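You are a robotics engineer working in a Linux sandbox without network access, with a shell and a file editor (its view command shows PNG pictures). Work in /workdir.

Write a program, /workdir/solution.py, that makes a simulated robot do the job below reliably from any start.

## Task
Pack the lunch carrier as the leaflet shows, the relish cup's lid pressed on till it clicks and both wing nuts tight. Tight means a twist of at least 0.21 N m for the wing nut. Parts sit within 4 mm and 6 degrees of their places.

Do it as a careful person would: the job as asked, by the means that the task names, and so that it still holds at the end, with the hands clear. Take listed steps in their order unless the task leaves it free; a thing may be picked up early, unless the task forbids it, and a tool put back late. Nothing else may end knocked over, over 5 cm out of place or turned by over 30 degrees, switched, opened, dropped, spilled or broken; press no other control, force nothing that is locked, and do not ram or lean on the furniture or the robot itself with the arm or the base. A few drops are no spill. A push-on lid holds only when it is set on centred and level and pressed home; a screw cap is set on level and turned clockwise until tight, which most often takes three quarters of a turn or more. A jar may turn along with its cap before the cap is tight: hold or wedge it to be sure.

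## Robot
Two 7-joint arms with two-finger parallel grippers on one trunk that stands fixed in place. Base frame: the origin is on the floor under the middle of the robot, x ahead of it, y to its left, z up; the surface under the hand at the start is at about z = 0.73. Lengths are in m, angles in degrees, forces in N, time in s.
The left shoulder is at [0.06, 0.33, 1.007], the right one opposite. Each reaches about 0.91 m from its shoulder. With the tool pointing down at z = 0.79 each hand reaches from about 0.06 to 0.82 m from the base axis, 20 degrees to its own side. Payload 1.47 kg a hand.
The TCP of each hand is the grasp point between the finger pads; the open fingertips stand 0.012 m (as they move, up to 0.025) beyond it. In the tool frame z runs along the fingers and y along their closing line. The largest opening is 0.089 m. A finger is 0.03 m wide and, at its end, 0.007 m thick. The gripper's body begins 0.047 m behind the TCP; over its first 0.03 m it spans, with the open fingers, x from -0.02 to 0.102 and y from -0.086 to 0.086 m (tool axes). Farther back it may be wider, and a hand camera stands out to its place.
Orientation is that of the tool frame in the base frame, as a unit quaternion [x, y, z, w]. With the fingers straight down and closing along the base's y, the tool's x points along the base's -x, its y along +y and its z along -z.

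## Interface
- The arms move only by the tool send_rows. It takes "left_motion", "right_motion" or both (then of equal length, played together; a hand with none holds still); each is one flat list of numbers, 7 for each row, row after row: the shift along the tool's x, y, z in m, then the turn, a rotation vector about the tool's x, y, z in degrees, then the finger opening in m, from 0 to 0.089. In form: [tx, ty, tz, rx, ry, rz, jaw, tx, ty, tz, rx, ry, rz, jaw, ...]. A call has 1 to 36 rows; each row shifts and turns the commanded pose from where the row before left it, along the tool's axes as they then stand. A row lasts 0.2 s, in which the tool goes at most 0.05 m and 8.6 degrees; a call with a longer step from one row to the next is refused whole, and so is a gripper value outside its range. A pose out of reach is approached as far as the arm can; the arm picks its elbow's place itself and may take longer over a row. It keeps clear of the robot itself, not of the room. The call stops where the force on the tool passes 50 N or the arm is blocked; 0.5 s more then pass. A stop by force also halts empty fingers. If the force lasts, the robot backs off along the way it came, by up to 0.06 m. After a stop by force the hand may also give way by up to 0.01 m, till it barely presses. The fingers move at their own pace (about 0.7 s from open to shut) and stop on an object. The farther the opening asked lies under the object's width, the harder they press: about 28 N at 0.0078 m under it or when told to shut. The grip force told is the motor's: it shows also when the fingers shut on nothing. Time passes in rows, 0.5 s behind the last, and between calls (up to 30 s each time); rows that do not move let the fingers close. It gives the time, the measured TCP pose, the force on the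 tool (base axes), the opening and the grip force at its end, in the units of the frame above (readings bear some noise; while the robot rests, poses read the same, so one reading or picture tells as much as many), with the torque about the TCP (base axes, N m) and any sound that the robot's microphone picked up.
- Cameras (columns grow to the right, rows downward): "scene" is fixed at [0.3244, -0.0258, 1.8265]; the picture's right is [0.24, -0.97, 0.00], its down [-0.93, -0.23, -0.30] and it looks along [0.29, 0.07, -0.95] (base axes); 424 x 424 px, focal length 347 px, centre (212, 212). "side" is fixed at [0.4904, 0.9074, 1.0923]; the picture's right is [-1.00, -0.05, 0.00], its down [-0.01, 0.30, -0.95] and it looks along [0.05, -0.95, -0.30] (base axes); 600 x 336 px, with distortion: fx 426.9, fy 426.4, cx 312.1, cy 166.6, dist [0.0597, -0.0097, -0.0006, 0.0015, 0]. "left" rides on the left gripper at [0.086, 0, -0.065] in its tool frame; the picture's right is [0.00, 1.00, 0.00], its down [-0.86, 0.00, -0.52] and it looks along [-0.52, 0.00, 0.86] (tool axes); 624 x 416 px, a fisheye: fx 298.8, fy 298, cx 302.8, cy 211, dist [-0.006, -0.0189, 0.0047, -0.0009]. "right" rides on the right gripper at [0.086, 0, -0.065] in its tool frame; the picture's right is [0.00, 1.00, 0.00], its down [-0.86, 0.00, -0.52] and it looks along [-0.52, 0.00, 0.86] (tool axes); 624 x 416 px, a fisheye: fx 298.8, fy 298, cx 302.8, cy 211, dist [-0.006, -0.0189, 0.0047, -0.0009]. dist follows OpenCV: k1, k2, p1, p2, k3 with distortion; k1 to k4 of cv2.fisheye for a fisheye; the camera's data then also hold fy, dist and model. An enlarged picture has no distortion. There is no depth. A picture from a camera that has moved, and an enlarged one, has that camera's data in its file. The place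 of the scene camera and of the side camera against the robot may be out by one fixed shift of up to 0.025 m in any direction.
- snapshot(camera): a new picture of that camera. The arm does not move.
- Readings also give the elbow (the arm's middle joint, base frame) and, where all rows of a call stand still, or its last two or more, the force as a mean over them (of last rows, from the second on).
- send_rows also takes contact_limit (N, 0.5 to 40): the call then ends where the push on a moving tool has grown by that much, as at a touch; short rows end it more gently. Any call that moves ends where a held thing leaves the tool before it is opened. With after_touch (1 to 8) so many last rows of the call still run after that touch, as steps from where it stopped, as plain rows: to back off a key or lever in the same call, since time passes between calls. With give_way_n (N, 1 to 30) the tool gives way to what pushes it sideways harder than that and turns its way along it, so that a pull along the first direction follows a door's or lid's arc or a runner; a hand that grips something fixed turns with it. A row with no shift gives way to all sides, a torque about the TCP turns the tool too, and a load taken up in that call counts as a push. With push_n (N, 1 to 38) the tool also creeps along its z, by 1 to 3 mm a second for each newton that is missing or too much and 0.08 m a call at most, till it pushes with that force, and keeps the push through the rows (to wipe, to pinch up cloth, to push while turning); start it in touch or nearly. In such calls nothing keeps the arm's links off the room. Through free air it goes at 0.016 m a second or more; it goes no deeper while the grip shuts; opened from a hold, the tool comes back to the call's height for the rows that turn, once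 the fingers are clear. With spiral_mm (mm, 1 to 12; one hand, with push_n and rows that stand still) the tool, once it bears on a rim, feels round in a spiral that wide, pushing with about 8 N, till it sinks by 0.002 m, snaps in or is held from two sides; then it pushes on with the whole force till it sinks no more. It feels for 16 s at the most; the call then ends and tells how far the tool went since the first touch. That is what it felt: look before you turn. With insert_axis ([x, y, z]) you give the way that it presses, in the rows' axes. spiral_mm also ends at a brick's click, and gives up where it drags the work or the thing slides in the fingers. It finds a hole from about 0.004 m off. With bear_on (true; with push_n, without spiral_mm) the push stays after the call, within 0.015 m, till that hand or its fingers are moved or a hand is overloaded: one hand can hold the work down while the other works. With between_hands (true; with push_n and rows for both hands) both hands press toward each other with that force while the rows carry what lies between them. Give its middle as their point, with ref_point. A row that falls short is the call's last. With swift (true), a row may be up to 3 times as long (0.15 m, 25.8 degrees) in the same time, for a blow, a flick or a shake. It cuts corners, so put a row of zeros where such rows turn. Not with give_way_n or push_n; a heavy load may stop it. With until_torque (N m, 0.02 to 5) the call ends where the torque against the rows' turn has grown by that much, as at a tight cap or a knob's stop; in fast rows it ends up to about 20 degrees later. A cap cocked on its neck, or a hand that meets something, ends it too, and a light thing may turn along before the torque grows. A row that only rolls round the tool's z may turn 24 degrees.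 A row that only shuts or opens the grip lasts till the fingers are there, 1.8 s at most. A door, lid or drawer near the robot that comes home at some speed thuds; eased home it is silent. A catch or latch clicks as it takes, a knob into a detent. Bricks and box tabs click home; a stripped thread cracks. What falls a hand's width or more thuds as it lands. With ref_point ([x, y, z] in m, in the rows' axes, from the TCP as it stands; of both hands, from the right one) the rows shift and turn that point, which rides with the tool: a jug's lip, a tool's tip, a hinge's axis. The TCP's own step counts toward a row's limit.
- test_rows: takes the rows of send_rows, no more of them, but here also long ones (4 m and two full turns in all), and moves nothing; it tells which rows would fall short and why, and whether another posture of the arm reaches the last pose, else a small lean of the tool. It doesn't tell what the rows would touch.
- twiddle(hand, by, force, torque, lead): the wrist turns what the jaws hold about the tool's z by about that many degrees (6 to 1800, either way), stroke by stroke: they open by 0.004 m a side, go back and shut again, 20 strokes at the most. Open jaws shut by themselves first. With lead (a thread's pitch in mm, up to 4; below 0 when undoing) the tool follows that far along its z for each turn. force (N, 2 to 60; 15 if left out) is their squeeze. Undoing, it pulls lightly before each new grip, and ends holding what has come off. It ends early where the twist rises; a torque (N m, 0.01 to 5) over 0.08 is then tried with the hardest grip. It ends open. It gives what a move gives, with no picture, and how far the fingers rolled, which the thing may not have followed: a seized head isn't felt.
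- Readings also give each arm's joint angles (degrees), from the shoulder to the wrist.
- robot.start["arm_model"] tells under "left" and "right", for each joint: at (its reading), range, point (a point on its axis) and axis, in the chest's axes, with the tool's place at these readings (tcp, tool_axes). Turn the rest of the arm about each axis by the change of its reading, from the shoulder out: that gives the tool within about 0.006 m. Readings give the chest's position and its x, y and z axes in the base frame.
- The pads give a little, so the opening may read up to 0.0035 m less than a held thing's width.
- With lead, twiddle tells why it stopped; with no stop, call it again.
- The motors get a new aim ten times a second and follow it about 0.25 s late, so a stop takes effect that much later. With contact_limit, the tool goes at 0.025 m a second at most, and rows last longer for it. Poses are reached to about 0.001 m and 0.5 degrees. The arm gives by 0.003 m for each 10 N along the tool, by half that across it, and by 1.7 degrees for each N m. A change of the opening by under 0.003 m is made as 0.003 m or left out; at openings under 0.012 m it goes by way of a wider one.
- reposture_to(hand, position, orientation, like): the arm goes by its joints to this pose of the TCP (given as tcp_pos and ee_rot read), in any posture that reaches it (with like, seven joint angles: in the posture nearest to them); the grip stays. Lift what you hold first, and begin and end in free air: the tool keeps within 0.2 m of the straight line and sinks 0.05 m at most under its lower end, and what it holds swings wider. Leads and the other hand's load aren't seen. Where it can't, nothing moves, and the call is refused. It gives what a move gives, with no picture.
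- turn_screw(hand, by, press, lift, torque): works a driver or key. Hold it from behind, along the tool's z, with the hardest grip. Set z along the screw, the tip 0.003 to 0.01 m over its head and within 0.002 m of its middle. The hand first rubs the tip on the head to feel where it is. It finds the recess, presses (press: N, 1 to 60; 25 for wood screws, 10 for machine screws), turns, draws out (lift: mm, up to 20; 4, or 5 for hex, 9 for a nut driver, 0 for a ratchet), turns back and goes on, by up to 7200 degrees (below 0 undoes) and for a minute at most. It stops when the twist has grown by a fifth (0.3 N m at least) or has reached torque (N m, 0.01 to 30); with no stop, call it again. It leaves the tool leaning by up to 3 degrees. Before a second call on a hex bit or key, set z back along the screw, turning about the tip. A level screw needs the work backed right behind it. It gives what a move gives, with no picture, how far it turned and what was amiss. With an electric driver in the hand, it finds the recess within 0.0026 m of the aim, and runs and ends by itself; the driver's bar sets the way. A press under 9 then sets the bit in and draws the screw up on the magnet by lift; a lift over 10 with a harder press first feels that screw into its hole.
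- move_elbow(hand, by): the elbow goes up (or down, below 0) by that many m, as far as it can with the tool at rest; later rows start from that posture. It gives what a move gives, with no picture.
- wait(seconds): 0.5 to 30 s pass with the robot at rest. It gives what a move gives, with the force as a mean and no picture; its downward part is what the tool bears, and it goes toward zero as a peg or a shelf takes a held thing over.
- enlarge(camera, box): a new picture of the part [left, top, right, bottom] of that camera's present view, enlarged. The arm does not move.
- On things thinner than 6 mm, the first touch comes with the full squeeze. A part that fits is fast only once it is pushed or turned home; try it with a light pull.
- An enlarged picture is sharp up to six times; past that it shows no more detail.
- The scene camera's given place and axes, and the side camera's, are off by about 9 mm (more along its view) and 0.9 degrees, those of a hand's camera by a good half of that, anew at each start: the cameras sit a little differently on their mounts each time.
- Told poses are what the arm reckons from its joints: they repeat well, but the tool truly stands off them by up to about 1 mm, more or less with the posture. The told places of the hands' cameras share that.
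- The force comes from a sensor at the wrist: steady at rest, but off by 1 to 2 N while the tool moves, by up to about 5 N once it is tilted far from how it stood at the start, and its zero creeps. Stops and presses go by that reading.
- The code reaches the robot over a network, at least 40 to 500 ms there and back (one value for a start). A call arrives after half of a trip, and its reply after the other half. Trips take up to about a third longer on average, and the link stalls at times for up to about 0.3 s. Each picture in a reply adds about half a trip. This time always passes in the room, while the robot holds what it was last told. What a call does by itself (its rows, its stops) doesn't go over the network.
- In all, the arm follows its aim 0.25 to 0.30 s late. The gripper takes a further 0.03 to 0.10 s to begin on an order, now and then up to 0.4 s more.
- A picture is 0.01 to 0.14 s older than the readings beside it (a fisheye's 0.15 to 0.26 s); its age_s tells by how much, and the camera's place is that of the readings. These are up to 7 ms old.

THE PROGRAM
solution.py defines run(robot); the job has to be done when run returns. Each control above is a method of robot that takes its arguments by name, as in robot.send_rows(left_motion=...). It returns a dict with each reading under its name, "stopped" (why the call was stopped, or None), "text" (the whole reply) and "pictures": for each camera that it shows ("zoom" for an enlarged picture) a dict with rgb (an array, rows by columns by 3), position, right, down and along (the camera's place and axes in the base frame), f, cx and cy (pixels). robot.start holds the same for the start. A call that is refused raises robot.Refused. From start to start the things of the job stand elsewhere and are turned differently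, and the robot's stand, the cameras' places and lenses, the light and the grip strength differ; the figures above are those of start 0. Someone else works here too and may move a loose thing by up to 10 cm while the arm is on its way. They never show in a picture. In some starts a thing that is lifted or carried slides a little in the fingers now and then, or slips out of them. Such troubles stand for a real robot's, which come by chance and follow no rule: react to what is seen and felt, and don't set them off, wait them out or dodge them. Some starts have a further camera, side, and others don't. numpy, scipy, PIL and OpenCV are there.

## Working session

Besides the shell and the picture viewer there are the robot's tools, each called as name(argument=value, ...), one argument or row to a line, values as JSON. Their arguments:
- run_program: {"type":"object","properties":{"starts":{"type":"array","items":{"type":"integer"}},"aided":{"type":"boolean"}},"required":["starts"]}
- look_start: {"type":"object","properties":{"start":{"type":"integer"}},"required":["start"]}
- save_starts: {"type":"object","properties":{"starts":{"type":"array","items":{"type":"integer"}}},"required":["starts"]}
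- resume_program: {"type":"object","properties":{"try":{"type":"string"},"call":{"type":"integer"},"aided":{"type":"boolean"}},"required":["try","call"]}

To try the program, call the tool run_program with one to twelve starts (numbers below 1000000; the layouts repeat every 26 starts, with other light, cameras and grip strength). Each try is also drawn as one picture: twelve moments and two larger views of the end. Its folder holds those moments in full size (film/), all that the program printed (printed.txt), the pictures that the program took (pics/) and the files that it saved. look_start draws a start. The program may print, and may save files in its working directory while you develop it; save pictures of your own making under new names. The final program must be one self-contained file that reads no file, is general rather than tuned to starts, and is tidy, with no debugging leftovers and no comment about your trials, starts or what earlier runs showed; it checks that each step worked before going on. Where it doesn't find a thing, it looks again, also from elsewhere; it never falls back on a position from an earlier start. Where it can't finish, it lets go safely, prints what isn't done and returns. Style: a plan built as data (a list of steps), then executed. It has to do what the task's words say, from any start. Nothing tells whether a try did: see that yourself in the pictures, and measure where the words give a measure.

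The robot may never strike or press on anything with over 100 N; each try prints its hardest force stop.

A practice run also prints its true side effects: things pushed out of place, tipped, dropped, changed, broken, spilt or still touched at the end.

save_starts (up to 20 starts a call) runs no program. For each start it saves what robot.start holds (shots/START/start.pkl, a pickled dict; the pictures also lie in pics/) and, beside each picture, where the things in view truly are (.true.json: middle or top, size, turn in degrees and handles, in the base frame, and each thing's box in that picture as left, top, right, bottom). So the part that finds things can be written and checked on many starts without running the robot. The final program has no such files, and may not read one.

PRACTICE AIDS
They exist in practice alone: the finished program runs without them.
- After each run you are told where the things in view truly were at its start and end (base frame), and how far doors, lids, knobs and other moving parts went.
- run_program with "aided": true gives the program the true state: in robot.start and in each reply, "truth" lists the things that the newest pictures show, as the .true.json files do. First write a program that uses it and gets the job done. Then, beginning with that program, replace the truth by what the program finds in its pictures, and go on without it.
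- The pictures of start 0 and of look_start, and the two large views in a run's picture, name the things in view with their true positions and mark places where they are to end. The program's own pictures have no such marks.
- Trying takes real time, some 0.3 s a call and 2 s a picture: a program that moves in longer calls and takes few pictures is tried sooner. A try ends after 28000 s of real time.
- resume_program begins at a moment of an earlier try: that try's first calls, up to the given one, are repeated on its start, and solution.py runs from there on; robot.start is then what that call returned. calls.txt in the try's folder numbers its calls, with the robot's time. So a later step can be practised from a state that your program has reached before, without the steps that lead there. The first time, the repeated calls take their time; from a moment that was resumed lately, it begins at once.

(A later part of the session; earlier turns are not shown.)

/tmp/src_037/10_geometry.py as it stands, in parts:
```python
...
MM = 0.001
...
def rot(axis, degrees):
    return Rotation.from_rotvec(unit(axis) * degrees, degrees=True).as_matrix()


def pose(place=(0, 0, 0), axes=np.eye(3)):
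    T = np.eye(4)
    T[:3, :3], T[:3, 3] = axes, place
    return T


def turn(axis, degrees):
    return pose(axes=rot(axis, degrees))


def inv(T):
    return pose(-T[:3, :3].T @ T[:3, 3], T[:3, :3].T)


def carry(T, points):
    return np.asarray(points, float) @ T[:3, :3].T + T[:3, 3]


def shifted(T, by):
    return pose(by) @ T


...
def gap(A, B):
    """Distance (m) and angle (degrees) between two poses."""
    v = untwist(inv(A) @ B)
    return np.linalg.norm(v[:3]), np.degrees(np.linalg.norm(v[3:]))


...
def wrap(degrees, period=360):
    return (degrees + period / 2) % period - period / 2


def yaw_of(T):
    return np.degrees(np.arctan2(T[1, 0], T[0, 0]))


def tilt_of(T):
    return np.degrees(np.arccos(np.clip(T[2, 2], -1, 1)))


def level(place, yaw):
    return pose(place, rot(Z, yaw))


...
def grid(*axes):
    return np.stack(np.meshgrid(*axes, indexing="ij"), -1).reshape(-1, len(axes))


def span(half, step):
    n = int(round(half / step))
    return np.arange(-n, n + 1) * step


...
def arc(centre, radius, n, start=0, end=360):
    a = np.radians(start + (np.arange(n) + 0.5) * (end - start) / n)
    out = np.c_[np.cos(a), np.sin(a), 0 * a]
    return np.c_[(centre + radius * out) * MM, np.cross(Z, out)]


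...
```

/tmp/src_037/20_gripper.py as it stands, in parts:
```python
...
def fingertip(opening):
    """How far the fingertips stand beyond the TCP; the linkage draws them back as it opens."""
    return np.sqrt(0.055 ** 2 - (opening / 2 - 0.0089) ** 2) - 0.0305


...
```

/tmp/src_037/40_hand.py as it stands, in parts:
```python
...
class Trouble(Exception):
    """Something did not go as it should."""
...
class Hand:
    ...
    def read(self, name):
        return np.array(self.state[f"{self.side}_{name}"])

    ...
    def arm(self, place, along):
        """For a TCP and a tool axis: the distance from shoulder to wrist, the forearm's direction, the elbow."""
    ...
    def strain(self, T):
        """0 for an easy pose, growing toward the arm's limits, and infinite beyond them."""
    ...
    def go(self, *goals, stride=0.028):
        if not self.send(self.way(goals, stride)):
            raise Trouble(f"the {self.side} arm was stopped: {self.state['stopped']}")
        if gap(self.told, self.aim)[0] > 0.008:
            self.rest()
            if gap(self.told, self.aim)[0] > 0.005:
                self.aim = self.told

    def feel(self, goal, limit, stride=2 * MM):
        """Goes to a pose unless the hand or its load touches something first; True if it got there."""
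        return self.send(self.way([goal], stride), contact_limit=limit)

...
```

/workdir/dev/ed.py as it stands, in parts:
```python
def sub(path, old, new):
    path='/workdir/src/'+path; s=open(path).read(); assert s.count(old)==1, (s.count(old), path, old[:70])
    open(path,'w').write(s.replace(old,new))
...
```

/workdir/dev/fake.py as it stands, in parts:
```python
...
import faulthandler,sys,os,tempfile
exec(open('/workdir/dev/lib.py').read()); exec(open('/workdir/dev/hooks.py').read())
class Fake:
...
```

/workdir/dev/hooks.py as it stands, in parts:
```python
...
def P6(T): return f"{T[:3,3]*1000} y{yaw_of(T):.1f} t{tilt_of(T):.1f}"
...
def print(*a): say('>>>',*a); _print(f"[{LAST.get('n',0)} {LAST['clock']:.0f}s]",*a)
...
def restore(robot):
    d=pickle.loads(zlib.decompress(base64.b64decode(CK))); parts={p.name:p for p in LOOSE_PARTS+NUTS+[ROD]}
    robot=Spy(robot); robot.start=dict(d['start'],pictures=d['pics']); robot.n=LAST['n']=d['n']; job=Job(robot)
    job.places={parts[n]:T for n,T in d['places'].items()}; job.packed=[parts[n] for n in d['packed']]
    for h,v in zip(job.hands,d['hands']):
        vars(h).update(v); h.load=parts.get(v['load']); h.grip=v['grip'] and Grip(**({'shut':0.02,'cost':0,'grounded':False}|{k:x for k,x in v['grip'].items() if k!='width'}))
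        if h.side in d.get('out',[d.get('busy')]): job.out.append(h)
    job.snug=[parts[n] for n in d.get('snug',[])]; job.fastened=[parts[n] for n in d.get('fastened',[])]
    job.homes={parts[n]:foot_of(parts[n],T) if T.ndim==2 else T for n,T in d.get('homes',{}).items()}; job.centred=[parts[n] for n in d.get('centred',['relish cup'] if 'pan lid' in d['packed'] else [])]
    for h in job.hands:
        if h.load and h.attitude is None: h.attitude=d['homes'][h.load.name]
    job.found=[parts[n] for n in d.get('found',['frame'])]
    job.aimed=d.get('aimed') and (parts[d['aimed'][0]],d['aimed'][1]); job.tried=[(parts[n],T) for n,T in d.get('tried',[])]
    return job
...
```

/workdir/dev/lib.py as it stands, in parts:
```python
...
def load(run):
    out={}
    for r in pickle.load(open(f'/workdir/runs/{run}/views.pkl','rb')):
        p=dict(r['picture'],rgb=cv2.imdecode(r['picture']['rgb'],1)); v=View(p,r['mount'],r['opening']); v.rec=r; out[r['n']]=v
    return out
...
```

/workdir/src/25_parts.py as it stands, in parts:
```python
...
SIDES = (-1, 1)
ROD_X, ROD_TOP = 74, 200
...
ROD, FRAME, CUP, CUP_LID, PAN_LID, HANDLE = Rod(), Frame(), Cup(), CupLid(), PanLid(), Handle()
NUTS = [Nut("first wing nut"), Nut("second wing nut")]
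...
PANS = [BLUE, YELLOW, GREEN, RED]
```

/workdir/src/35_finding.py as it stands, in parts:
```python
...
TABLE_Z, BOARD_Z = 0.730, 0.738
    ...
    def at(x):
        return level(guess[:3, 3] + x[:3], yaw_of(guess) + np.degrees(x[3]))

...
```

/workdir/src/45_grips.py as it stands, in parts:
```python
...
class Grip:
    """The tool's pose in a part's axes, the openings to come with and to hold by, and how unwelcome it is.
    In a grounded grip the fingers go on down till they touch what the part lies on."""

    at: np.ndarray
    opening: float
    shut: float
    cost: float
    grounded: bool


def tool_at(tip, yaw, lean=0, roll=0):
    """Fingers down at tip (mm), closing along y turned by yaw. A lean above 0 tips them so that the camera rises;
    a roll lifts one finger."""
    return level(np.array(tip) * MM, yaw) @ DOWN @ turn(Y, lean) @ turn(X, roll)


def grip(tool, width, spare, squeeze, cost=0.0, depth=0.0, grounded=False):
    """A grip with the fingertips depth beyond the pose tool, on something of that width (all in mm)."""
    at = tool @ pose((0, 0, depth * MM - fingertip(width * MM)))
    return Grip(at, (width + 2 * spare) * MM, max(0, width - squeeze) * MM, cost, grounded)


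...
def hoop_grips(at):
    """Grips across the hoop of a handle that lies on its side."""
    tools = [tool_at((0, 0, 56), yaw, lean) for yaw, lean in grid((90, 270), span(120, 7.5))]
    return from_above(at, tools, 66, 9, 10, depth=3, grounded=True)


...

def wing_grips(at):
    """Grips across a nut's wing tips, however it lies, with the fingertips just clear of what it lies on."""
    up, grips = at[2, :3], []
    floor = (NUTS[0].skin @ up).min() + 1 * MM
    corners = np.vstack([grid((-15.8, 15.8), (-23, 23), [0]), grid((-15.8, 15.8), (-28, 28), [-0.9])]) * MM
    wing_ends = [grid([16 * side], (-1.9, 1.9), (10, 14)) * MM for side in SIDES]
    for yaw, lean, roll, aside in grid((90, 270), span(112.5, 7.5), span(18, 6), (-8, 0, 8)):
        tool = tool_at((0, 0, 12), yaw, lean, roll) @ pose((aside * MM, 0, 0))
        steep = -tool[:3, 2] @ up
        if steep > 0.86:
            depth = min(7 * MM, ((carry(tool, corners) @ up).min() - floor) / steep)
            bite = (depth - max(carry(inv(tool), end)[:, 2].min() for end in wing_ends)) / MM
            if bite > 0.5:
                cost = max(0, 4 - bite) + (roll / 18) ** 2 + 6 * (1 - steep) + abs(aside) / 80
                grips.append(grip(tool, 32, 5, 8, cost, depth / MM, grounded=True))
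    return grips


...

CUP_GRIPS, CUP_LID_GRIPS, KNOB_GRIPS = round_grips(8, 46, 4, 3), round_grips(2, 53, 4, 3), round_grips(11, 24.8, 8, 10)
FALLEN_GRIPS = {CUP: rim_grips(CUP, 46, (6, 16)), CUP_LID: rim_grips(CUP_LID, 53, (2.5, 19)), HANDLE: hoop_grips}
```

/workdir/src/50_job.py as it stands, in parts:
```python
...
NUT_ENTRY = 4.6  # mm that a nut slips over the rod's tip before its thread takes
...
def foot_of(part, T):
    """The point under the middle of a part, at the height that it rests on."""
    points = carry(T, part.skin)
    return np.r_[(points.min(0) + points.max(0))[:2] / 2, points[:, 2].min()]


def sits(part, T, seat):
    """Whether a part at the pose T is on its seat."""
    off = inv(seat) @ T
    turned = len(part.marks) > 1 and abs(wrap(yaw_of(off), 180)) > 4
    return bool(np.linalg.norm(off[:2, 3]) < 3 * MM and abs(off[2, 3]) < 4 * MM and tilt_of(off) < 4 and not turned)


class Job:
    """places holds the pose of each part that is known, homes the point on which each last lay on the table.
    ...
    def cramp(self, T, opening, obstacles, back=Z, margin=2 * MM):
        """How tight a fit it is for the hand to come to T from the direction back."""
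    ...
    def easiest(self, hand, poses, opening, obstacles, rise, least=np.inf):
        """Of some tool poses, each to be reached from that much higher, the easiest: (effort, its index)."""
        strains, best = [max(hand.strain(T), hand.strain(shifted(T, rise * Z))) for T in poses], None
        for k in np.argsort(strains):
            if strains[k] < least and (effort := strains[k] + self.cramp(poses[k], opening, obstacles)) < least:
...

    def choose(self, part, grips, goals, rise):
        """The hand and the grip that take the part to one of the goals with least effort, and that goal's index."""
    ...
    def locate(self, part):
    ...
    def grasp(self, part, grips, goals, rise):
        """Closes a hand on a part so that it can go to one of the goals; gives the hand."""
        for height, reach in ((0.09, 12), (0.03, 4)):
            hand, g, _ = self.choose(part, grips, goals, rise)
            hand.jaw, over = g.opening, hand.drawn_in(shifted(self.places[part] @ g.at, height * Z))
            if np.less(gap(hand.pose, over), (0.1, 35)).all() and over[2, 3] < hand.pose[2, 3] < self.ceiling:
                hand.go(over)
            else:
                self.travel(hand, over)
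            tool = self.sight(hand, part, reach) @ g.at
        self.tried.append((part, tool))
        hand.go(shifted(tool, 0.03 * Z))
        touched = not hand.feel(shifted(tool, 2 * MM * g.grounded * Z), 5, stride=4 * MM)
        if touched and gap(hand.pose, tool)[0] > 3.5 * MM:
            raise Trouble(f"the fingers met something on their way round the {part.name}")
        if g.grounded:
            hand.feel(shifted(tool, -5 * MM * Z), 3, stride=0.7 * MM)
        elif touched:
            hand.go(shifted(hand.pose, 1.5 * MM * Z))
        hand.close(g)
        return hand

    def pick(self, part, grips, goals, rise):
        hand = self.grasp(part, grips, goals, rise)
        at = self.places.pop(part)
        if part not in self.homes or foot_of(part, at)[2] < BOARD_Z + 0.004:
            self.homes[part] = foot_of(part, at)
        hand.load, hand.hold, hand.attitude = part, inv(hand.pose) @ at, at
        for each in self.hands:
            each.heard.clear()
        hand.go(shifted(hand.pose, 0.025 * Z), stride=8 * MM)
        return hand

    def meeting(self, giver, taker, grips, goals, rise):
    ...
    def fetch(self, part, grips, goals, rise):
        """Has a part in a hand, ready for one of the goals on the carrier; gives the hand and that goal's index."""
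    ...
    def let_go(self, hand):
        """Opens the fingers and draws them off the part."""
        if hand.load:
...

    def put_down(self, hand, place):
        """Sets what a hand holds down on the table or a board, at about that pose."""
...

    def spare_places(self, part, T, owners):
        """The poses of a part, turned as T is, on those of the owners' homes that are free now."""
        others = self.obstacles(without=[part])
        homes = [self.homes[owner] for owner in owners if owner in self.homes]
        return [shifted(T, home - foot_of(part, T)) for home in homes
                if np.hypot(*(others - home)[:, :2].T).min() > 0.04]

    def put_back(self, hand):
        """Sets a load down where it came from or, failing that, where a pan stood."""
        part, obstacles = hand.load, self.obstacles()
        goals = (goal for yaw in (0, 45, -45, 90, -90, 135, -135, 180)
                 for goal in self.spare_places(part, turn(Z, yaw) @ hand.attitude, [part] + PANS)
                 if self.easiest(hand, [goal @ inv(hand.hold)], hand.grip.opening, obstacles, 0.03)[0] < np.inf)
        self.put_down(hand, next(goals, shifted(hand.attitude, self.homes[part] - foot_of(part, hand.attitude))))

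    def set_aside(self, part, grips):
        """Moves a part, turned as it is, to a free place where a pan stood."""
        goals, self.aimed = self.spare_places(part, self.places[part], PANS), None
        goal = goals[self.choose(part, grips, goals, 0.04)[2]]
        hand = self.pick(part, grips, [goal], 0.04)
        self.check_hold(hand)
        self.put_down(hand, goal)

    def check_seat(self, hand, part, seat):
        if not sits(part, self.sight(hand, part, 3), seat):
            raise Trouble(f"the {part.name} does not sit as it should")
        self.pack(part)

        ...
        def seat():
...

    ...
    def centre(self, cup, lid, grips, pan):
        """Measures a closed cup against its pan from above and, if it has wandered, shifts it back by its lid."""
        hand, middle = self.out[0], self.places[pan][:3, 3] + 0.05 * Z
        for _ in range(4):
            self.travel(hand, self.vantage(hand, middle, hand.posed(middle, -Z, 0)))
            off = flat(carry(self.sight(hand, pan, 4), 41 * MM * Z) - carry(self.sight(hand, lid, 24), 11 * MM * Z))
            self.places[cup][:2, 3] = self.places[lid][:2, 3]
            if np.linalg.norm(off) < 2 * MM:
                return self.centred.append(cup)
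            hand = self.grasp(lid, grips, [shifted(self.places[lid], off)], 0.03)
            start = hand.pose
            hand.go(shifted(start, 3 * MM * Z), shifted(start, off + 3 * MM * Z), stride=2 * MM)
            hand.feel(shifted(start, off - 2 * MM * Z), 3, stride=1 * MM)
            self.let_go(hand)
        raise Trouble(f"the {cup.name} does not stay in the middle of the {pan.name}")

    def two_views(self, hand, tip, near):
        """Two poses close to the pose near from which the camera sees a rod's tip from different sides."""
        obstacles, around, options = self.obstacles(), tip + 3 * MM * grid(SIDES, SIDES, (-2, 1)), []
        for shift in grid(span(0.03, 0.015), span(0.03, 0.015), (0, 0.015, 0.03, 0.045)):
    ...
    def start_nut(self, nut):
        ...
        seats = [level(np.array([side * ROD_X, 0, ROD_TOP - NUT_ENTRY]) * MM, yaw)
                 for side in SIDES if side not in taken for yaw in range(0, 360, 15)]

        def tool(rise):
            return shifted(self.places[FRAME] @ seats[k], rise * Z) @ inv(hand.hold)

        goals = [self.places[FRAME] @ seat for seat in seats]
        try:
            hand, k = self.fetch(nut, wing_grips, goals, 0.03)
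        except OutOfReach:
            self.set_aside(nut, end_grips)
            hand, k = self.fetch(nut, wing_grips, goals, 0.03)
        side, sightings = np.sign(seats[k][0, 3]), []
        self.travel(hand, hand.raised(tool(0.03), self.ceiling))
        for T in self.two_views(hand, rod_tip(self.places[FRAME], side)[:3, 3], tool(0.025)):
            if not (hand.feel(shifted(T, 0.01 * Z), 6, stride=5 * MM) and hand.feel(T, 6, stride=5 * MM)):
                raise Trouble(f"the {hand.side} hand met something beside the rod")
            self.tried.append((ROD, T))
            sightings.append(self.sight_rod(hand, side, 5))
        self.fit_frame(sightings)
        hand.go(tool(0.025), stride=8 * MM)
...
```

View /tmp/m.png

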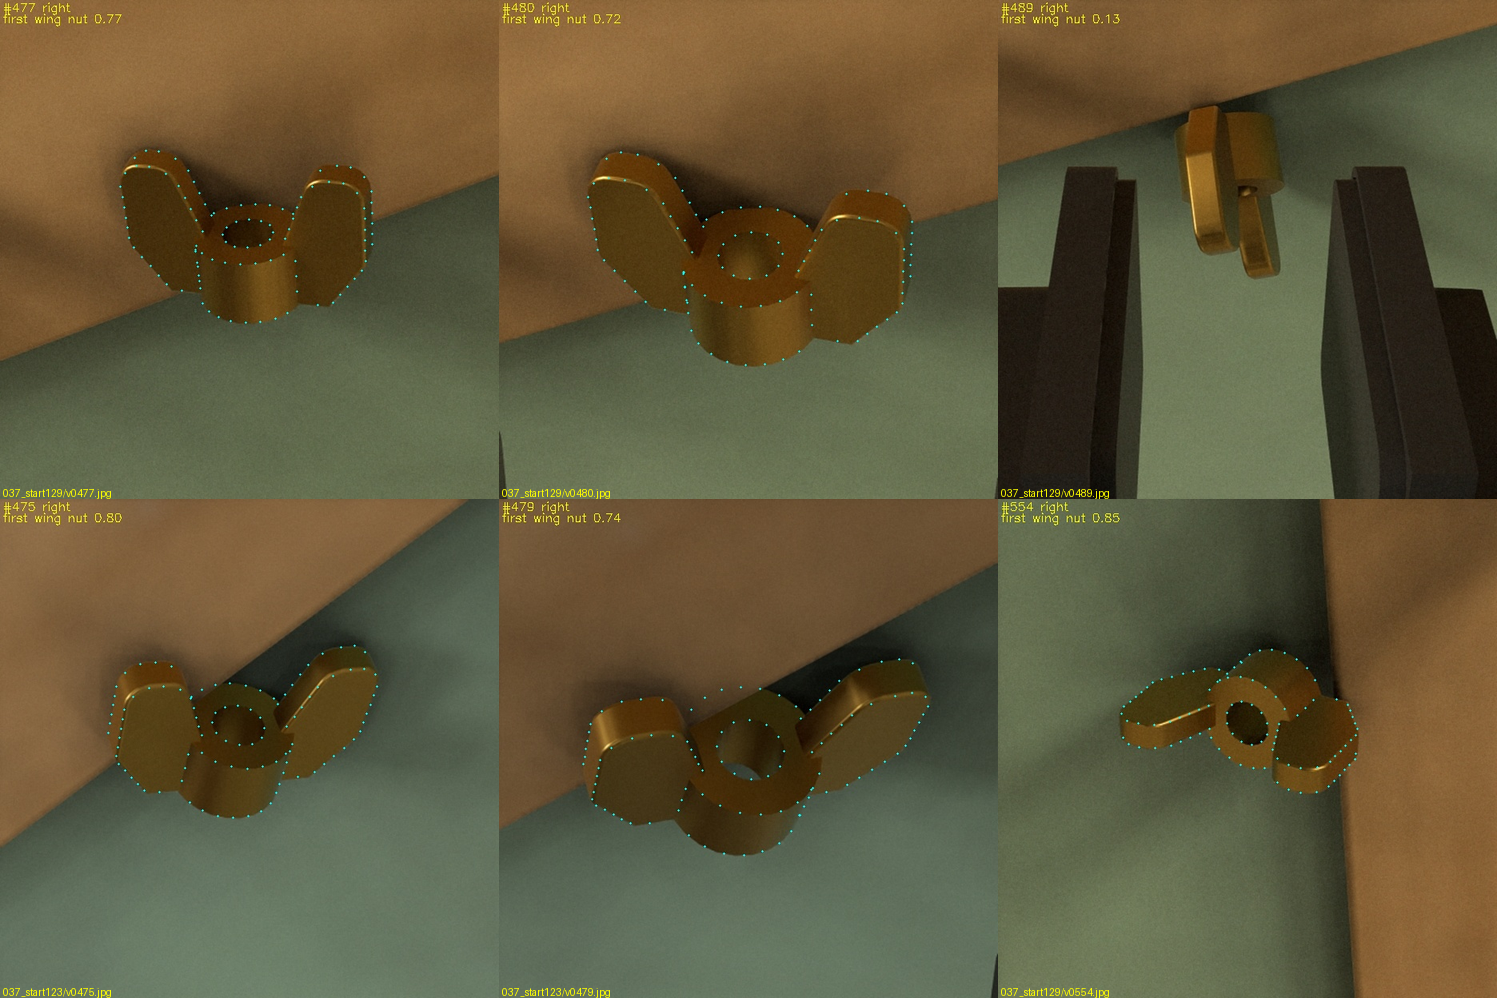

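```bash
cd /workdir && cp -r src /tmp/src_037b && cat > /tmp/e1.py <<'E'
exec(open('/workdir/dev/ed.py').read())
G='/workdir/src/45_grips.py'; J='/workdir/src/50_job.py'
sub(G,'''    In a grounded grip the fingers go on down till they touch what the part lies on."""
''','''    sink is how far the fingers may go on down, to touch what the part lies on."""
''')
sub(G,'    grounded: bool\n','    sink: float\n')
sub(G,'cost=0.0, depth=0.0, grounded=False):','cost=0.0, depth=0.0, sink=0.0):')
sub(G,'max(0, width - squeeze) * MM, cost, grounded)','max(0, width - squeeze) * MM, cost, sink * MM)')
sub(G,'depth=3, grounded=True)','depth=3, sink=5)')
s=open(G).read()
a=s.index('def wing_grips(at):'); b=s.index('CUP_GRIPS, CUP_LID_GRIPS')
s=s[:a]+'''def pinches(at, base, width, faces, widest_lean, least_bite):
    """Grips on a nut, however it lies, about as at the tool pose base and with the fingertips just clear of the
    ground. They reach least_bite over a point of each of two faces, and are unwelcome if they could not do so
    with a board's edge in the way (all in mm)."""
    up, grips = at[2, :3], []
    floor = (NUTS[0].skin @ up).min()
    step = BOARD_Z - TABLE_Z if at[2, 3] + floor < (BOARD_Z + TABLE_Z) / 2 else 0
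    corners = np.vstack([grid((-15.8, 15.8), np.multiply(SIDES, width / 2 + out), [back])
                         for out, back in ((7, 0), (12, -0.9))]) * MM
    for flip, lean, roll, aside in grid((0, 180), span(widest_lean, 7.5), span(18, 6), (-8, 0, 8)):
        tool = base @ turn(Z, flip) @ turn(Y, lean) @ turn(X, roll) @ pose(aside * MM * X)
        steep = -tool[:3, 2] @ up
        if steep > 0.84:
            depth = min(7, ((carry(tool, corners) @ up).min() - floor - step - 1 * MM) / steep / MM)
            under_pads = [carry(inv(tool), face * MM) / MM for face in faces]
            bite = depth - max(points[np.abs(points[:, 0]) < 15, 2].min(initial=99) for points in under_pads)
            if bite + step / MM > least_bite:
                cost = max(0, 4 - bite) + (roll / 18) ** 2 + 6 * (1 - steep) + abs(aside) / 80
                grips.append(grip(tool, width, 5, 8 if width > 14 else width, cost, depth, sink=5 + step / MM))
    return grips


def wing_grips(least_bite):
    """Grips across a nut's wing tips that leave its foot free."""
    ends = [grid([16 * side], (-1.9, 1.9), (10, 14)) for side in SIDES]
    return lambda at: pinches(at, tool_at((0, 0, 12), 90), 32, ends, 112.5, least_bite)


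def moving_grips(at):
    """Grips that will do to move a nut: across its wing tips, from its foot to its wing tops, or on its flats."""
    foot, tops = arc(0, 5, 8)[:, :3] / MM, grid((-12.5, 12.5), (-1.9, 1.9), [18.7])
    return (wing_grips(0.5)(at) + pinches(at, pose(9.35 * MM * Z, rot(X, 90)), 18.7, [foot, tops], 180, 0.5)
            + pinches(at, tool_at((0, 0, 12), 0), 14, [grid((-12, 12), [0], (8, 14))], 180, 0.5))


'''+s[b:]
open(G,'w').write(s)

sub(J,'''    """Whether a part at the pose T is on its seat."""
    off = inv(seat) @ T
    turned = len(part.marks) > 1 and abs(wrap(yaw_of(off), 180)) > 4
    return bool(np.linalg.norm(off[:2, 3]) < 3 * MM and abs(off[2, 3]) < 4 * MM and tilt_of(off) < 4 and not turned)
''','''    """Whether a part at the pose T is on its seat. A nut that is anywhere near is on the rod, and that has moved."""
    off, (aside, rise) = inv(seat) @ T, (9 * MM, 3 * MM) if part in NUTS else (3 * MM, 4 * MM)
    turned = len(part.marks) > 1 and abs(wrap(yaw_of(off), 180)) > 4
    return bool(np.linalg.norm(off[:2, 3]) < aside and abs(off[2, 3]) < rise and tilt_of(off) < 4 and not turned)
''')
sub(J,'2 * MM * g.grounded * Z), 5','2 * MM * bool(g.sink) * Z), 5')
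sub(J,'''        if g.grounded:
            hand.feel(shifted(tool, -5 * MM * Z), 3, stride=0.7 * MM)
''','''        if g.sink:
            hand.feel(shifted(tool, -g.sink * Z), 3, stride=0.7 * MM)
''')
sub(J,'''        hand.go(shifted(hand.pose, 0.025 * Z), stride=8 * MM)
        return hand
''','''        start = hand.pose
        if not hand.feel(shifted(start, 0.025 * Z), 8, stride=5 * MM) and hand.grips_something:
            hand.go(start, stride=2 * MM)
            self.let_go(hand)
            raise Trouble(f"the {part.name} does not come free")
        if not hand.grips_something:
            raise Trouble(f"the {hand.side} hand gets no hold of the {part.name}")
        return hand
''')
s=open(J).read()
a=s.index('    def spare_places('); b=s.index('    def check_seat(')
s=s[:a]+'''    def put_back(self, hand):
        """Sets a load down where it came from. If that is not free, or the load is a nut, which is safer and easier
        to take from the middle of a board, it goes to the nearest place where a pan stood."""
        part, obstacles = hand.load, self.obstacles()
        homes = sorted((self.homes[pan] for pan in PANS if pan in self.homes),
                       key=lambda home: np.linalg.norm(home - hand.shoulder))
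        free = [home for home in [self.homes[part]] * (part not in NUTS) + homes
                if np.hypot(*(obstacles - home)[:, :2].T).min() > 0.04]

        def standing(home, yaw):
            T = turn(Z, yaw) @ hand.attitude
            return shifted(T, home - foot_of(part, T))

        goals = (goal for home in free for yaw in (0, 45, -45, 90, -90, 135, -135, 180)
                 if self.easiest(hand, [(goal := standing(home, yaw)) @ inv(hand.hold)], hand.grip.opening,
                                 obstacles, 0.03)[0] < np.inf)
        self.put_down(hand, next(goals, standing(self.homes[part], 0)))

'''+s[b:]
open(J,'w').write(s)
sub(J,'''            hand, k = self.fetch(nut, wing_grips, goals, 0.03)
        except OutOfReach:
            self.set_aside(nut, end_grips)
            hand, k = self.fetch(nut, wing_grips, goals, 0.03)
''','''            hand, k = self.fetch(nut, wing_grips(least_bite=2), goals, 0.03)
        except OutOfReach:
            self.aimed = None
            self.put_back(self.pick(nut, moving_grips, [self.locate(nut)], 0.04))
            hand, k = self.fetch(nut, wing_grips(least_bite=0.5), goals, 0.03)
''')
sub('/workdir/dev/hooks.py',"Grip(**({'shut':0.02,'cost':0,'grounded':False}|{k:x for k,x in v['grip'].items() if k!='width'}))","Grip(**({'shut':0.02,'cost':0,'sink':0.005*v['grip'].get('grounded',0)}|{k:x for k,x in v['grip'].items() if k not in('width','grounded')}))")
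E
python /tmp/e1.py && cat > dev/nuts.py <<'E'
exec(open('/workdir/dev/lib.py').read())
import re,json
class R: pass
r=R(); r.start=pickle.load(open('/workdir/shots/7/start.pkl','rb'))
def bite(at,g):
    tool=g.at@pose(fingertip(0.032)*Z)
    return -max(carry(inv(tool),grid([16*s],(-1.9,1.9),(10,14))*MM)[:,2].min() for s in SIDES)*1000
def test(tag,at,frame):
    job=Job(r); job.places={FRAME:frame}
    for p,h in zip(PANS+[PAN_LID,HANDLE],(7,45,83,121,157.5,155)): job.places[p]=frame@pose(h*MM*Z); job.packed.append(p)
    nut=NUTS[0]; job.places[nut]=at
    goals=[frame@level(np.array([s*ROD_X,0,ROD_TOP-NUT_ENTRY])*MM,y) for s in SIDES for y in range(0,360,15)]
    t=time.time(); out=f"{tag} {P6(at)} roll {np.degrees(np.arcsin(at[2,0])):.0f} low {foot_of(nut,at)[2]*1000:.1f} | "
    try:
        h,g,k=job.choose(nut,wing_grips(2),goals,0.03); out+=f"direct {h.side} bite {bite(at,g):.1f} lean {180-tilt_of(at@g.at):.0f} cost {g.cost:.1f}"
    except OutOfReach:
        try:
            h,g,k=job.choose(nut,moving_grips,[at],0.04); out+=f"MOVE {h.side} open {g.opening*1000:.0f} lean {180-tilt_of(at@g.at):.0f} cost {g.cost:.1f} sink {g.sink*1000:.0f} tool {P6(at@g.at)}"
        except OutOfReach: out+="!!!!! none"
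    print(out,f"{time.time()-t:.1f}s")
if __name__=='__main__':
  for run in sys.argv[1:]:
    V=load(run); seen=[]
    frame=None
    for n,v in sorted(V.items()):
        for name,(q,T,_) in v.rec['fits'].items():
            if 'nut' in name and q>.7 and T[2,3]<.76 and np.linalg.norm(v.eye-T[:3,3])<.26 and all(gap(T,S)[0]>.005 or gap(T,S)[1]>10 for S in seen):
                seen.append(T); test(f"{run[4:]} {n}",T,level((.55,0,.73),90))
E
python dev/nuts.py 037_start1{20,21,22,23,24,25,26,27,29,30,31} 035_start118 034_start116
```

```text
Traceback (most recent call last):
  File "/tmp/e1.py", line 3, in <module>
    sub(G,'''    In a grounded grip the fingers go on down till they touch what the part lies on."""
    ~~~^^^^^^^^^^^^^^^^^^^^^^^^^^^^^^^^^^^^^^^^^^^^^^^^^^^^^^^^^^^^^^^^^^^^^^^^^^^^^^^^^^^^^^^^^^^^^
  File "<string>", line 2, in sub
FileNotFoundError: [Errno 2] No such file or directory: '/workdir/src//workdir/src/45_grips.py'
python3.13: can't open file '/workdir/dev/nuts.py': [Errno 2] No such file or directory
```

```bash
cd /workdir && cat dev/ed.py && cat > dev/ed.py <<'E'
import os
def _p(f): return os.path.join('/workdir/src',f)
def sub(f,old,new):
    s=open(_p(f)).read(); assert s.count(old)==1,(f,s.count(old),old[:70]); open(_p(f),'w').write(s.replace(old,new))
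def between(f,start,end,new):
    s=open(_p(f)).read(); a=s.index(start); b=s.index(end,a); open(_p(f),'w').write(s[:a]+new+s[b:])
E
python /tmp/e1.py && cat > dev/nuts.py <<'E'
exec(open('/workdir/dev/lib.py').read())
import re,json
class R: pass
r=R(); r.start=pickle.load(open('/workdir/shots/7/start.pkl','rb'))
def bite(at,g):
    tool=g.at@pose(fingertip(0.032)*Z)
    return -max(carry(inv(tool),grid([16*s],(-1.9,1.9),(10,14))*MM)[:,2].min() for s in SIDES)*1000
def test(tag,at,frame):
    job=Job(r); job.places={FRAME:frame}
    for p,h in zip(PANS+[PAN_LID,HANDLE],(7,45,83,121,157.5,155)): job.places[p]=frame@pose(h*MM*Z); job.packed.append(p)
    nut=NUTS[0]; job.places[nut]=at
    goals=[frame@level(np.array([s*ROD_X,0,ROD_TOP-NUT_ENTRY])*MM,y) for s in SIDES for y in range(0,360,15)]
    t=time.time(); out=f"{tag} {P6(at)} roll {np.degrees(np.arcsin(at[2,0])):.0f} low {foot_of(nut,at)[2]*1000:.1f} | "
    try:
        h,g,k=job.choose(nut,wing_grips(2),goals,0.03); out+=f"direct {h.side} bite {bite(at,g):.1f} lean {180-tilt_of(at@g.at):.0f} cost {g.cost:.1f}"
    except OutOfReach:
        try:
            h,g,k=job.choose(nut,moving_grips,[at],0.04); out+=f"MOVE {h.side} open {g.opening*1000:.0f} lean {180-tilt_of(at@g.at):.0f} cost {g.cost:.1f} sink {g.sink*1000:.0f} tool {P6(at@g.at)}"
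        except OutOfReach: out+="!!!!! none"
    print(out,f"{time.time()-t:.1f}s")
if __name__=='__main__':
  for run in sys.argv[1:]:
    V=load(run); seen=[]
    frame=None
    for n,v in sorted(V.items()):
        for name,(q,T,_) in v.rec['fits'].items():
            if 'nut' in name and q>.7 and T[2,3]<.76 and np.linalg.norm(v.eye-T[:3,3])<.26 and all(gap(T,S)[0]>.005 or gap(T,S)[1]>10 for S in seen):
                seen.append(T); test(f"{run[4:]} {n}",T,level((.55,0,.73),90))
E
python dev/nuts.py 037_start1{20,21,22,23,24,25,26,27,29,30,31} 035_start118 034_start116
```

```text
def sub(path, old, new):
    path='/workdir/src/'+path; s=open(path).read(); assert s.count(old)==1, (s.count(old), path, old[:70])
    open(path,'w').write(s.replace(old,new))
def between(path, start, end, new):
    path='/workdir/src/'+path; s=open(path).read(); assert s.count(start)==1,(s.count(start),start); a=s.index(start); b=s.index(end,a+1) if end else len(s)
    open(path,'w').write(s[:a]+new+s[b:])
start120 417 [ 782.45 -389.16  743.93] y59.83 t90.2 roll 20 low 736.9 | MOVE right open 29 lean 13 cost 0.4 sink 5 tool [ 790.31 -389.91  766.65] y-120.14 t166.6 0.5s
start120 622 [ 674.12 -342.78  744.83] y58.75 t89.9 roll 19 low 738.0 | direct right bite 2.3 lean 1 cost 2.8 0.6s
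start121 434 [ 781.53 -268.18  744.01] y89.81 t90.2 roll -18 low 737.2 | MOVE right open 29 lean 12 cost 0.6 sink 5 tool [ 786.19 -267.01  766.43] y89.76 t167.8 0.5s
start121 639 [ 685.93 -331.58  743.23] y133.00 t90.0 roll -17 low 736.4 | direct right bite 2.2 lean 5 cost 2.4 2.2s
start122 450 [ 737.9  -340.94  745.19] y-151.59 t90.1 roll -19 low 738.4 | direct right bite 2.4 lean 1 cost 2.7 0.9s
start122 655 [ 773.68 -258.83  743.99] y7.07 t90.0 roll 18 low 737.2 | direct right bite 2.0 lean 6 cost 2.5 1.3s
start123 414 [ 804.78 -381.55  737.69] y-140.21 t82.3 roll 21 low 731.1 | MOVE right open 29 lean 16 cost 6.8 sink 13 tool [ 792.99 -379.75  768.51] y-145.45 t164.1 0.5s
start123 519 [ 811.97 -380.43  737.98] y-141.89 t86.8 roll 20 low 731.3 | MOVE right open 29 lean 11 cost 5.8 sink 13 tool [ 801.14 -375.02  767.97] y-143.61 t169.2 0.5s
start124 440 [ 671.35 -346.19  744.78] y67.72 t90.0 roll 19 low 738.0 | direct right bite 2.3 lean 1 cost 2.8 0.6s
start124 638 [ 760.63 -414.75  737.37] y90.10 t0.4 roll 0 low 737.4 | direct right bite 2.7 lean 25 cost 2.4 1.0s
start125 451 [ 786.49 -372.5   743.97] y-170.53 t89.3 roll 24 low 736.0 | MOVE right open 29 lean 24 cost 1.0 sink 5 tool [ 776.6  -370.59  768.58] y-171.10 t155.5 0.6s
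start125 478 [566.32 219.66 744.15] y-166.47 t90.0 roll 19 low 737.3 | direct left bite 2.3 lean 1 cost 2.8 1.1s
start125 703 [ 682.13 -356.67  744.58] y-84.46 t89.5 roll -20 low 737.7 | direct right bite 2.2 lean 2 cost 2.9 0.7s
start126 423 [ 704.95 -328.73  744.87] y-19.59 t90.2 roll 19 low 738.0 | direct right bite 2.2 lean 1 cost 2.9 1.2s
start126 657 [ 779.61 -311.09  744.94] y177.03 t90.1 roll -18 low 738.1 | direct right bite 2.0 lean 6 cost 2.6 0.6s
start127 460 [ 764.58 -222.75  745.06] y62.43 t90.4 roll -18 low 738.2 | MOVE right open 29 lean 20 cost 0.3 sink 5 tool [ 769.23 -234.32  767.69] y-117.83 t160.4 0.6s
start127 696 [ 650.42 -195.31  745.03] y36.74 t90.1 roll -18 low 738.2 | direct right bite 2.0 lean 6 cost 2.5 2.3s
start129 477 [ 793.59 -263.32  745.09] y-108.43 t90.0 roll -17 low 738.3 | direct right bite 2.2 lean 5 cost 2.3 0.2s
start129 554 [ 804.03 -271.84  734.85] y-5.68 t24.3 roll -24 low 730.6 | MOVE right open 24 lean 24 cost 1.0 sink 13 tool [ 800.09 -265.02  770.73] y175.30 t155.6 0.9s
start129 617 [ 803.68 -271.44  734.77] y174.21 t24.1 roll 24 low 730.6 | MOVE right open 24 lean 25 cost 1.0 sink 13 tool [ 799.6  -264.59  770.7 ] y175.18 t155.4 0.8s
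start130 523 [ 713.85 -370.5   745.01] y38.76 t89.6 roll 18 low 738.3 | direct right bite 2.5 lean 1 cost 2.6 1.3s
start130 759 [ 701.72 -321.09  745.18] y-32.05 t89.8 roll -19 low 738.3 | direct right bite 2.2 lean 1 cost 2.9 0.9s
start130 988 [559.   179.35 737.13] y163.86 t0.8 roll -0 low 737.1 | direct right bite 9.2 lean 8 cost 0.2 3.1s
start131 395 [ 779.31 -199.62  744.6 ] y141.45 t89.5 roll 18 low 737.9 | MOVE right open 29 lean 19 cost 0.3 sink 5 tool [ 778.82 -187.5   767.34] y141.12 t160.6 0.5s
start131 601 [ 760.66 -262.03  744.53] y-122.02 t90.3 roll -18 low 737.7 | direct right bite 2.4 lean 0 cost 2.7 0.6s
start118 474 [ 753.1  -430.65  745.04] y80.56 t90.1 roll 19 low 738.3 | direct right bite 2.3 lean 1 cost 2.8 0.5s
start118 697 [ 774.38 -379.73  744.39] y123.75 t89.9 roll 17 low 737.6 | MOVE right open 29 lean 20 cost 0.4 sink 5 tool [ 777.54 -367.67  767.08] y123.71 t159.9 0.5s
start116 522 [ 794.18 -435.17  744.63] y-97.47 t90.2 roll -19 low 737.7 | MOVE right open 29 lean 13 cost 0.6 sink 5 tool [ 779.79 -434.92  767.37] y-97.53 t167.1 0.5s
```

```bash
cd /workdir && cat > /tmp/e2.py <<'E'
exec(open('/workdir/dev/ed.py').read())
sub('45_grips.py','''    foot, tops = arc(0, 5, 8)[:, :3] / MM, grid((-12.5, 12.5), (-1.9, 1.9), [18.7])
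''','''    foot = np.vstack([arc(0, 6, 12)[:, :3] / MM, grid((-10, 10), (-1.9, 1.9), [0])])
    tops = grid((-12, 12), (-1.9, 1.9), [18.7])
''')
sub('50_job.py','least_bite=2)','least_bite=1.6)')
sub('/workdir/dev/nuts.py','wing_grips(2)','wing_grips(1.6)')
E
python /tmp/e2.py; python dev/nuts.py 037_start1{23,29,21,27} 035_start118; cat > /tmp/n2.py <<'E'
import sys; sys.argv=sys.argv[:1]
exec(open('/workdir/dev/nuts.py').read())
V=load('037_start123'); at=V[414].rec['fits']['first wing nut'][1]
job=Job(r); h=job.hands[1]
L=[(g.cost,h.strain(at@g.at),g) for g in moving_grips(at)]
L=[l for l in L if np.isfinite(l[1])]
for c,s,g in sorted(L,key=lambda l:l[0])[:12]:
    T=at@g.at; print(f"cost {c:.1f} strain {s:.1f} open {g.opening*1000:.0f} len {h.arm(T[:3,3],T[:3,2])[0]:.3f} along {T[:3,2]} close {T[:3,1]} tip {carry(T,fingertip(.0187)*Z)*1000} cramp {job.cramp(T,g.opening,job.obstacles()):.1f}")
E
python /tmp/n2.py
```

```text
start123 414 [ 804.78 -381.55  737.69] y-140.21 t82.3 roll 21 low 731.1 | MOVE right open 29 lean 16 cost 4.0 sink 13 tool [ 792.99 -379.75  768.51] y-145.45 t164.1 0.5s
start123 519 [ 811.97 -380.43  737.98] y-141.89 t86.8 roll 20 low 731.3 | MOVE right open 29 lean 18 cost 4.6 sink 13 tool [ 799.41 -380.35  769.32] y-144.06 t161.8 0.5s
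start129 477 [ 793.59 -263.32  745.09] y-108.43 t90.0 roll -17 low 738.3 | direct right bite 2.2 lean 5 cost 2.3 0.3s
start129 554 [ 804.03 -271.84  734.85] y-5.68 t24.3 roll -24 low 730.6 | MOVE right open 24 lean 24 cost 1.0 sink 13 tool [ 800.09 -265.02  770.73] y175.30 t155.6 0.9s
start129 617 [ 803.68 -271.44  734.77] y174.21 t24.1 roll 24 low 730.6 | MOVE right open 24 lean 25 cost 1.0 sink 13 tool [ 799.6  -264.59  770.7 ] y175.18 t155.4 0.9s
start121 434 [ 781.53 -268.18  744.01] y89.81 t90.2 roll -18 low 737.2 | direct right bite 1.9 lean 7 cost 3.2 0.3s
start121 639 [ 685.93 -331.58  743.23] y133.00 t90.0 roll -17 low 736.4 | direct right bite 2.2 lean 5 cost 2.4 2.3s
start127 460 [ 764.58 -222.75  745.06] y62.43 t90.4 roll -18 low 738.2 | direct right bite 2.0 lean 7 cost 3.2 0.5s
start127 696 [ 650.42 -195.31  745.03] y36.74 t90.1 roll -18 low 738.2 | direct right bite 2.0 lean 6 cost 2.5 2.3s
start118 474 [ 753.1  -430.65  745.04] y80.56 t90.1 roll 19 low 738.3 | direct right bite 2.3 lean 1 cost 2.8 0.5s
start118 697 [ 774.38 -379.73  744.39] y123.75 t89.9 roll 17 low 737.6 | direct right bite 1.8 lean 7 cost 3.4 0.5s
cost 3.8 strain 0.9 open 29 len 0.581 along [ 0.4   0.31 -0.86] close [-0.55  0.83  0.04] tip [ 802.33 -372.6   748.87] cramp 0.4
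cost 3.8 strain 0.8 open 29 len 0.581 along [ 0.4   0.31 -0.86] close [ 0.55 -0.83 -0.04] tip [ 802.33 -372.6   748.87] cramp 2.1
cost 3.8 strain 1.2 open 29 len 0.634 along [ 0.1   0.11 -0.99] close [-0.59  0.81  0.03] tip [ 792.29 -379.3   742.9 ] cramp 0.9
cost 3.8 strain 0.9 open 29 len 0.634 along [ 0.1   0.11 -0.99] close [ 0.59 -0.81 -0.03] tip [ 792.29 -379.3   742.9 ] cramp 3.8
cost 4.0 strain 0.7 open 29 len 0.615 along [ 0.2   0.18 -0.96] close [-0.57  0.82  0.03] tip [ 797.97 -375.27  744.95] cramp 0.2
cost 4.0 strain 0.4 open 29 len 0.615 along [ 0.2   0.18 -0.96] close [ 0.57 -0.82 -0.03] tip [ 797.97 -375.27  744.95] cramp 3.3
cost 4.5 strain 0.4 open 29 len 0.599 along [ 0.34  0.4  -0.85] close [-0.59  0.79  0.13] tip [ 802.12 -373.9   750.34] cramp 0.5
cost 4.5 strain 0.3 open 29 len 0.599 along [ 0.34  0.4  -0.85] close [ 0.59 -0.79 -0.13] tip [ 802.12 -373.9   750.34] cramp 2.4
cost 4.7 strain 0.6 open 29 len 0.622 along [ 0.16  0.02 -0.99] close [ 0.57 -0.82  0.07] tip [ 798.49 -374.24  743.57] cramp 3.5
cost 4.7 strain 0.9 open 29 len 0.622 along [ 0.16  0.02 -0.99] close [-0.57  0.82 -0.07] tip [ 798.49 -374.24  743.57] cramp 0.4
cost 4.7 strain 1.1 open 29 len 0.635 along [ 0.14  0.27 -0.95] close [-0.59  0.79  0.13] tip [ 798.1  -376.27  746.59] cramp 0.6
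cost 4.7 strain 0.9 open 29 len 0.635 along [ 0.14  0.27 -0.95] close [ 0.59 -0.79 -0.13] tip [ 798.1  -376.27  746.59] cramp 3.5
```

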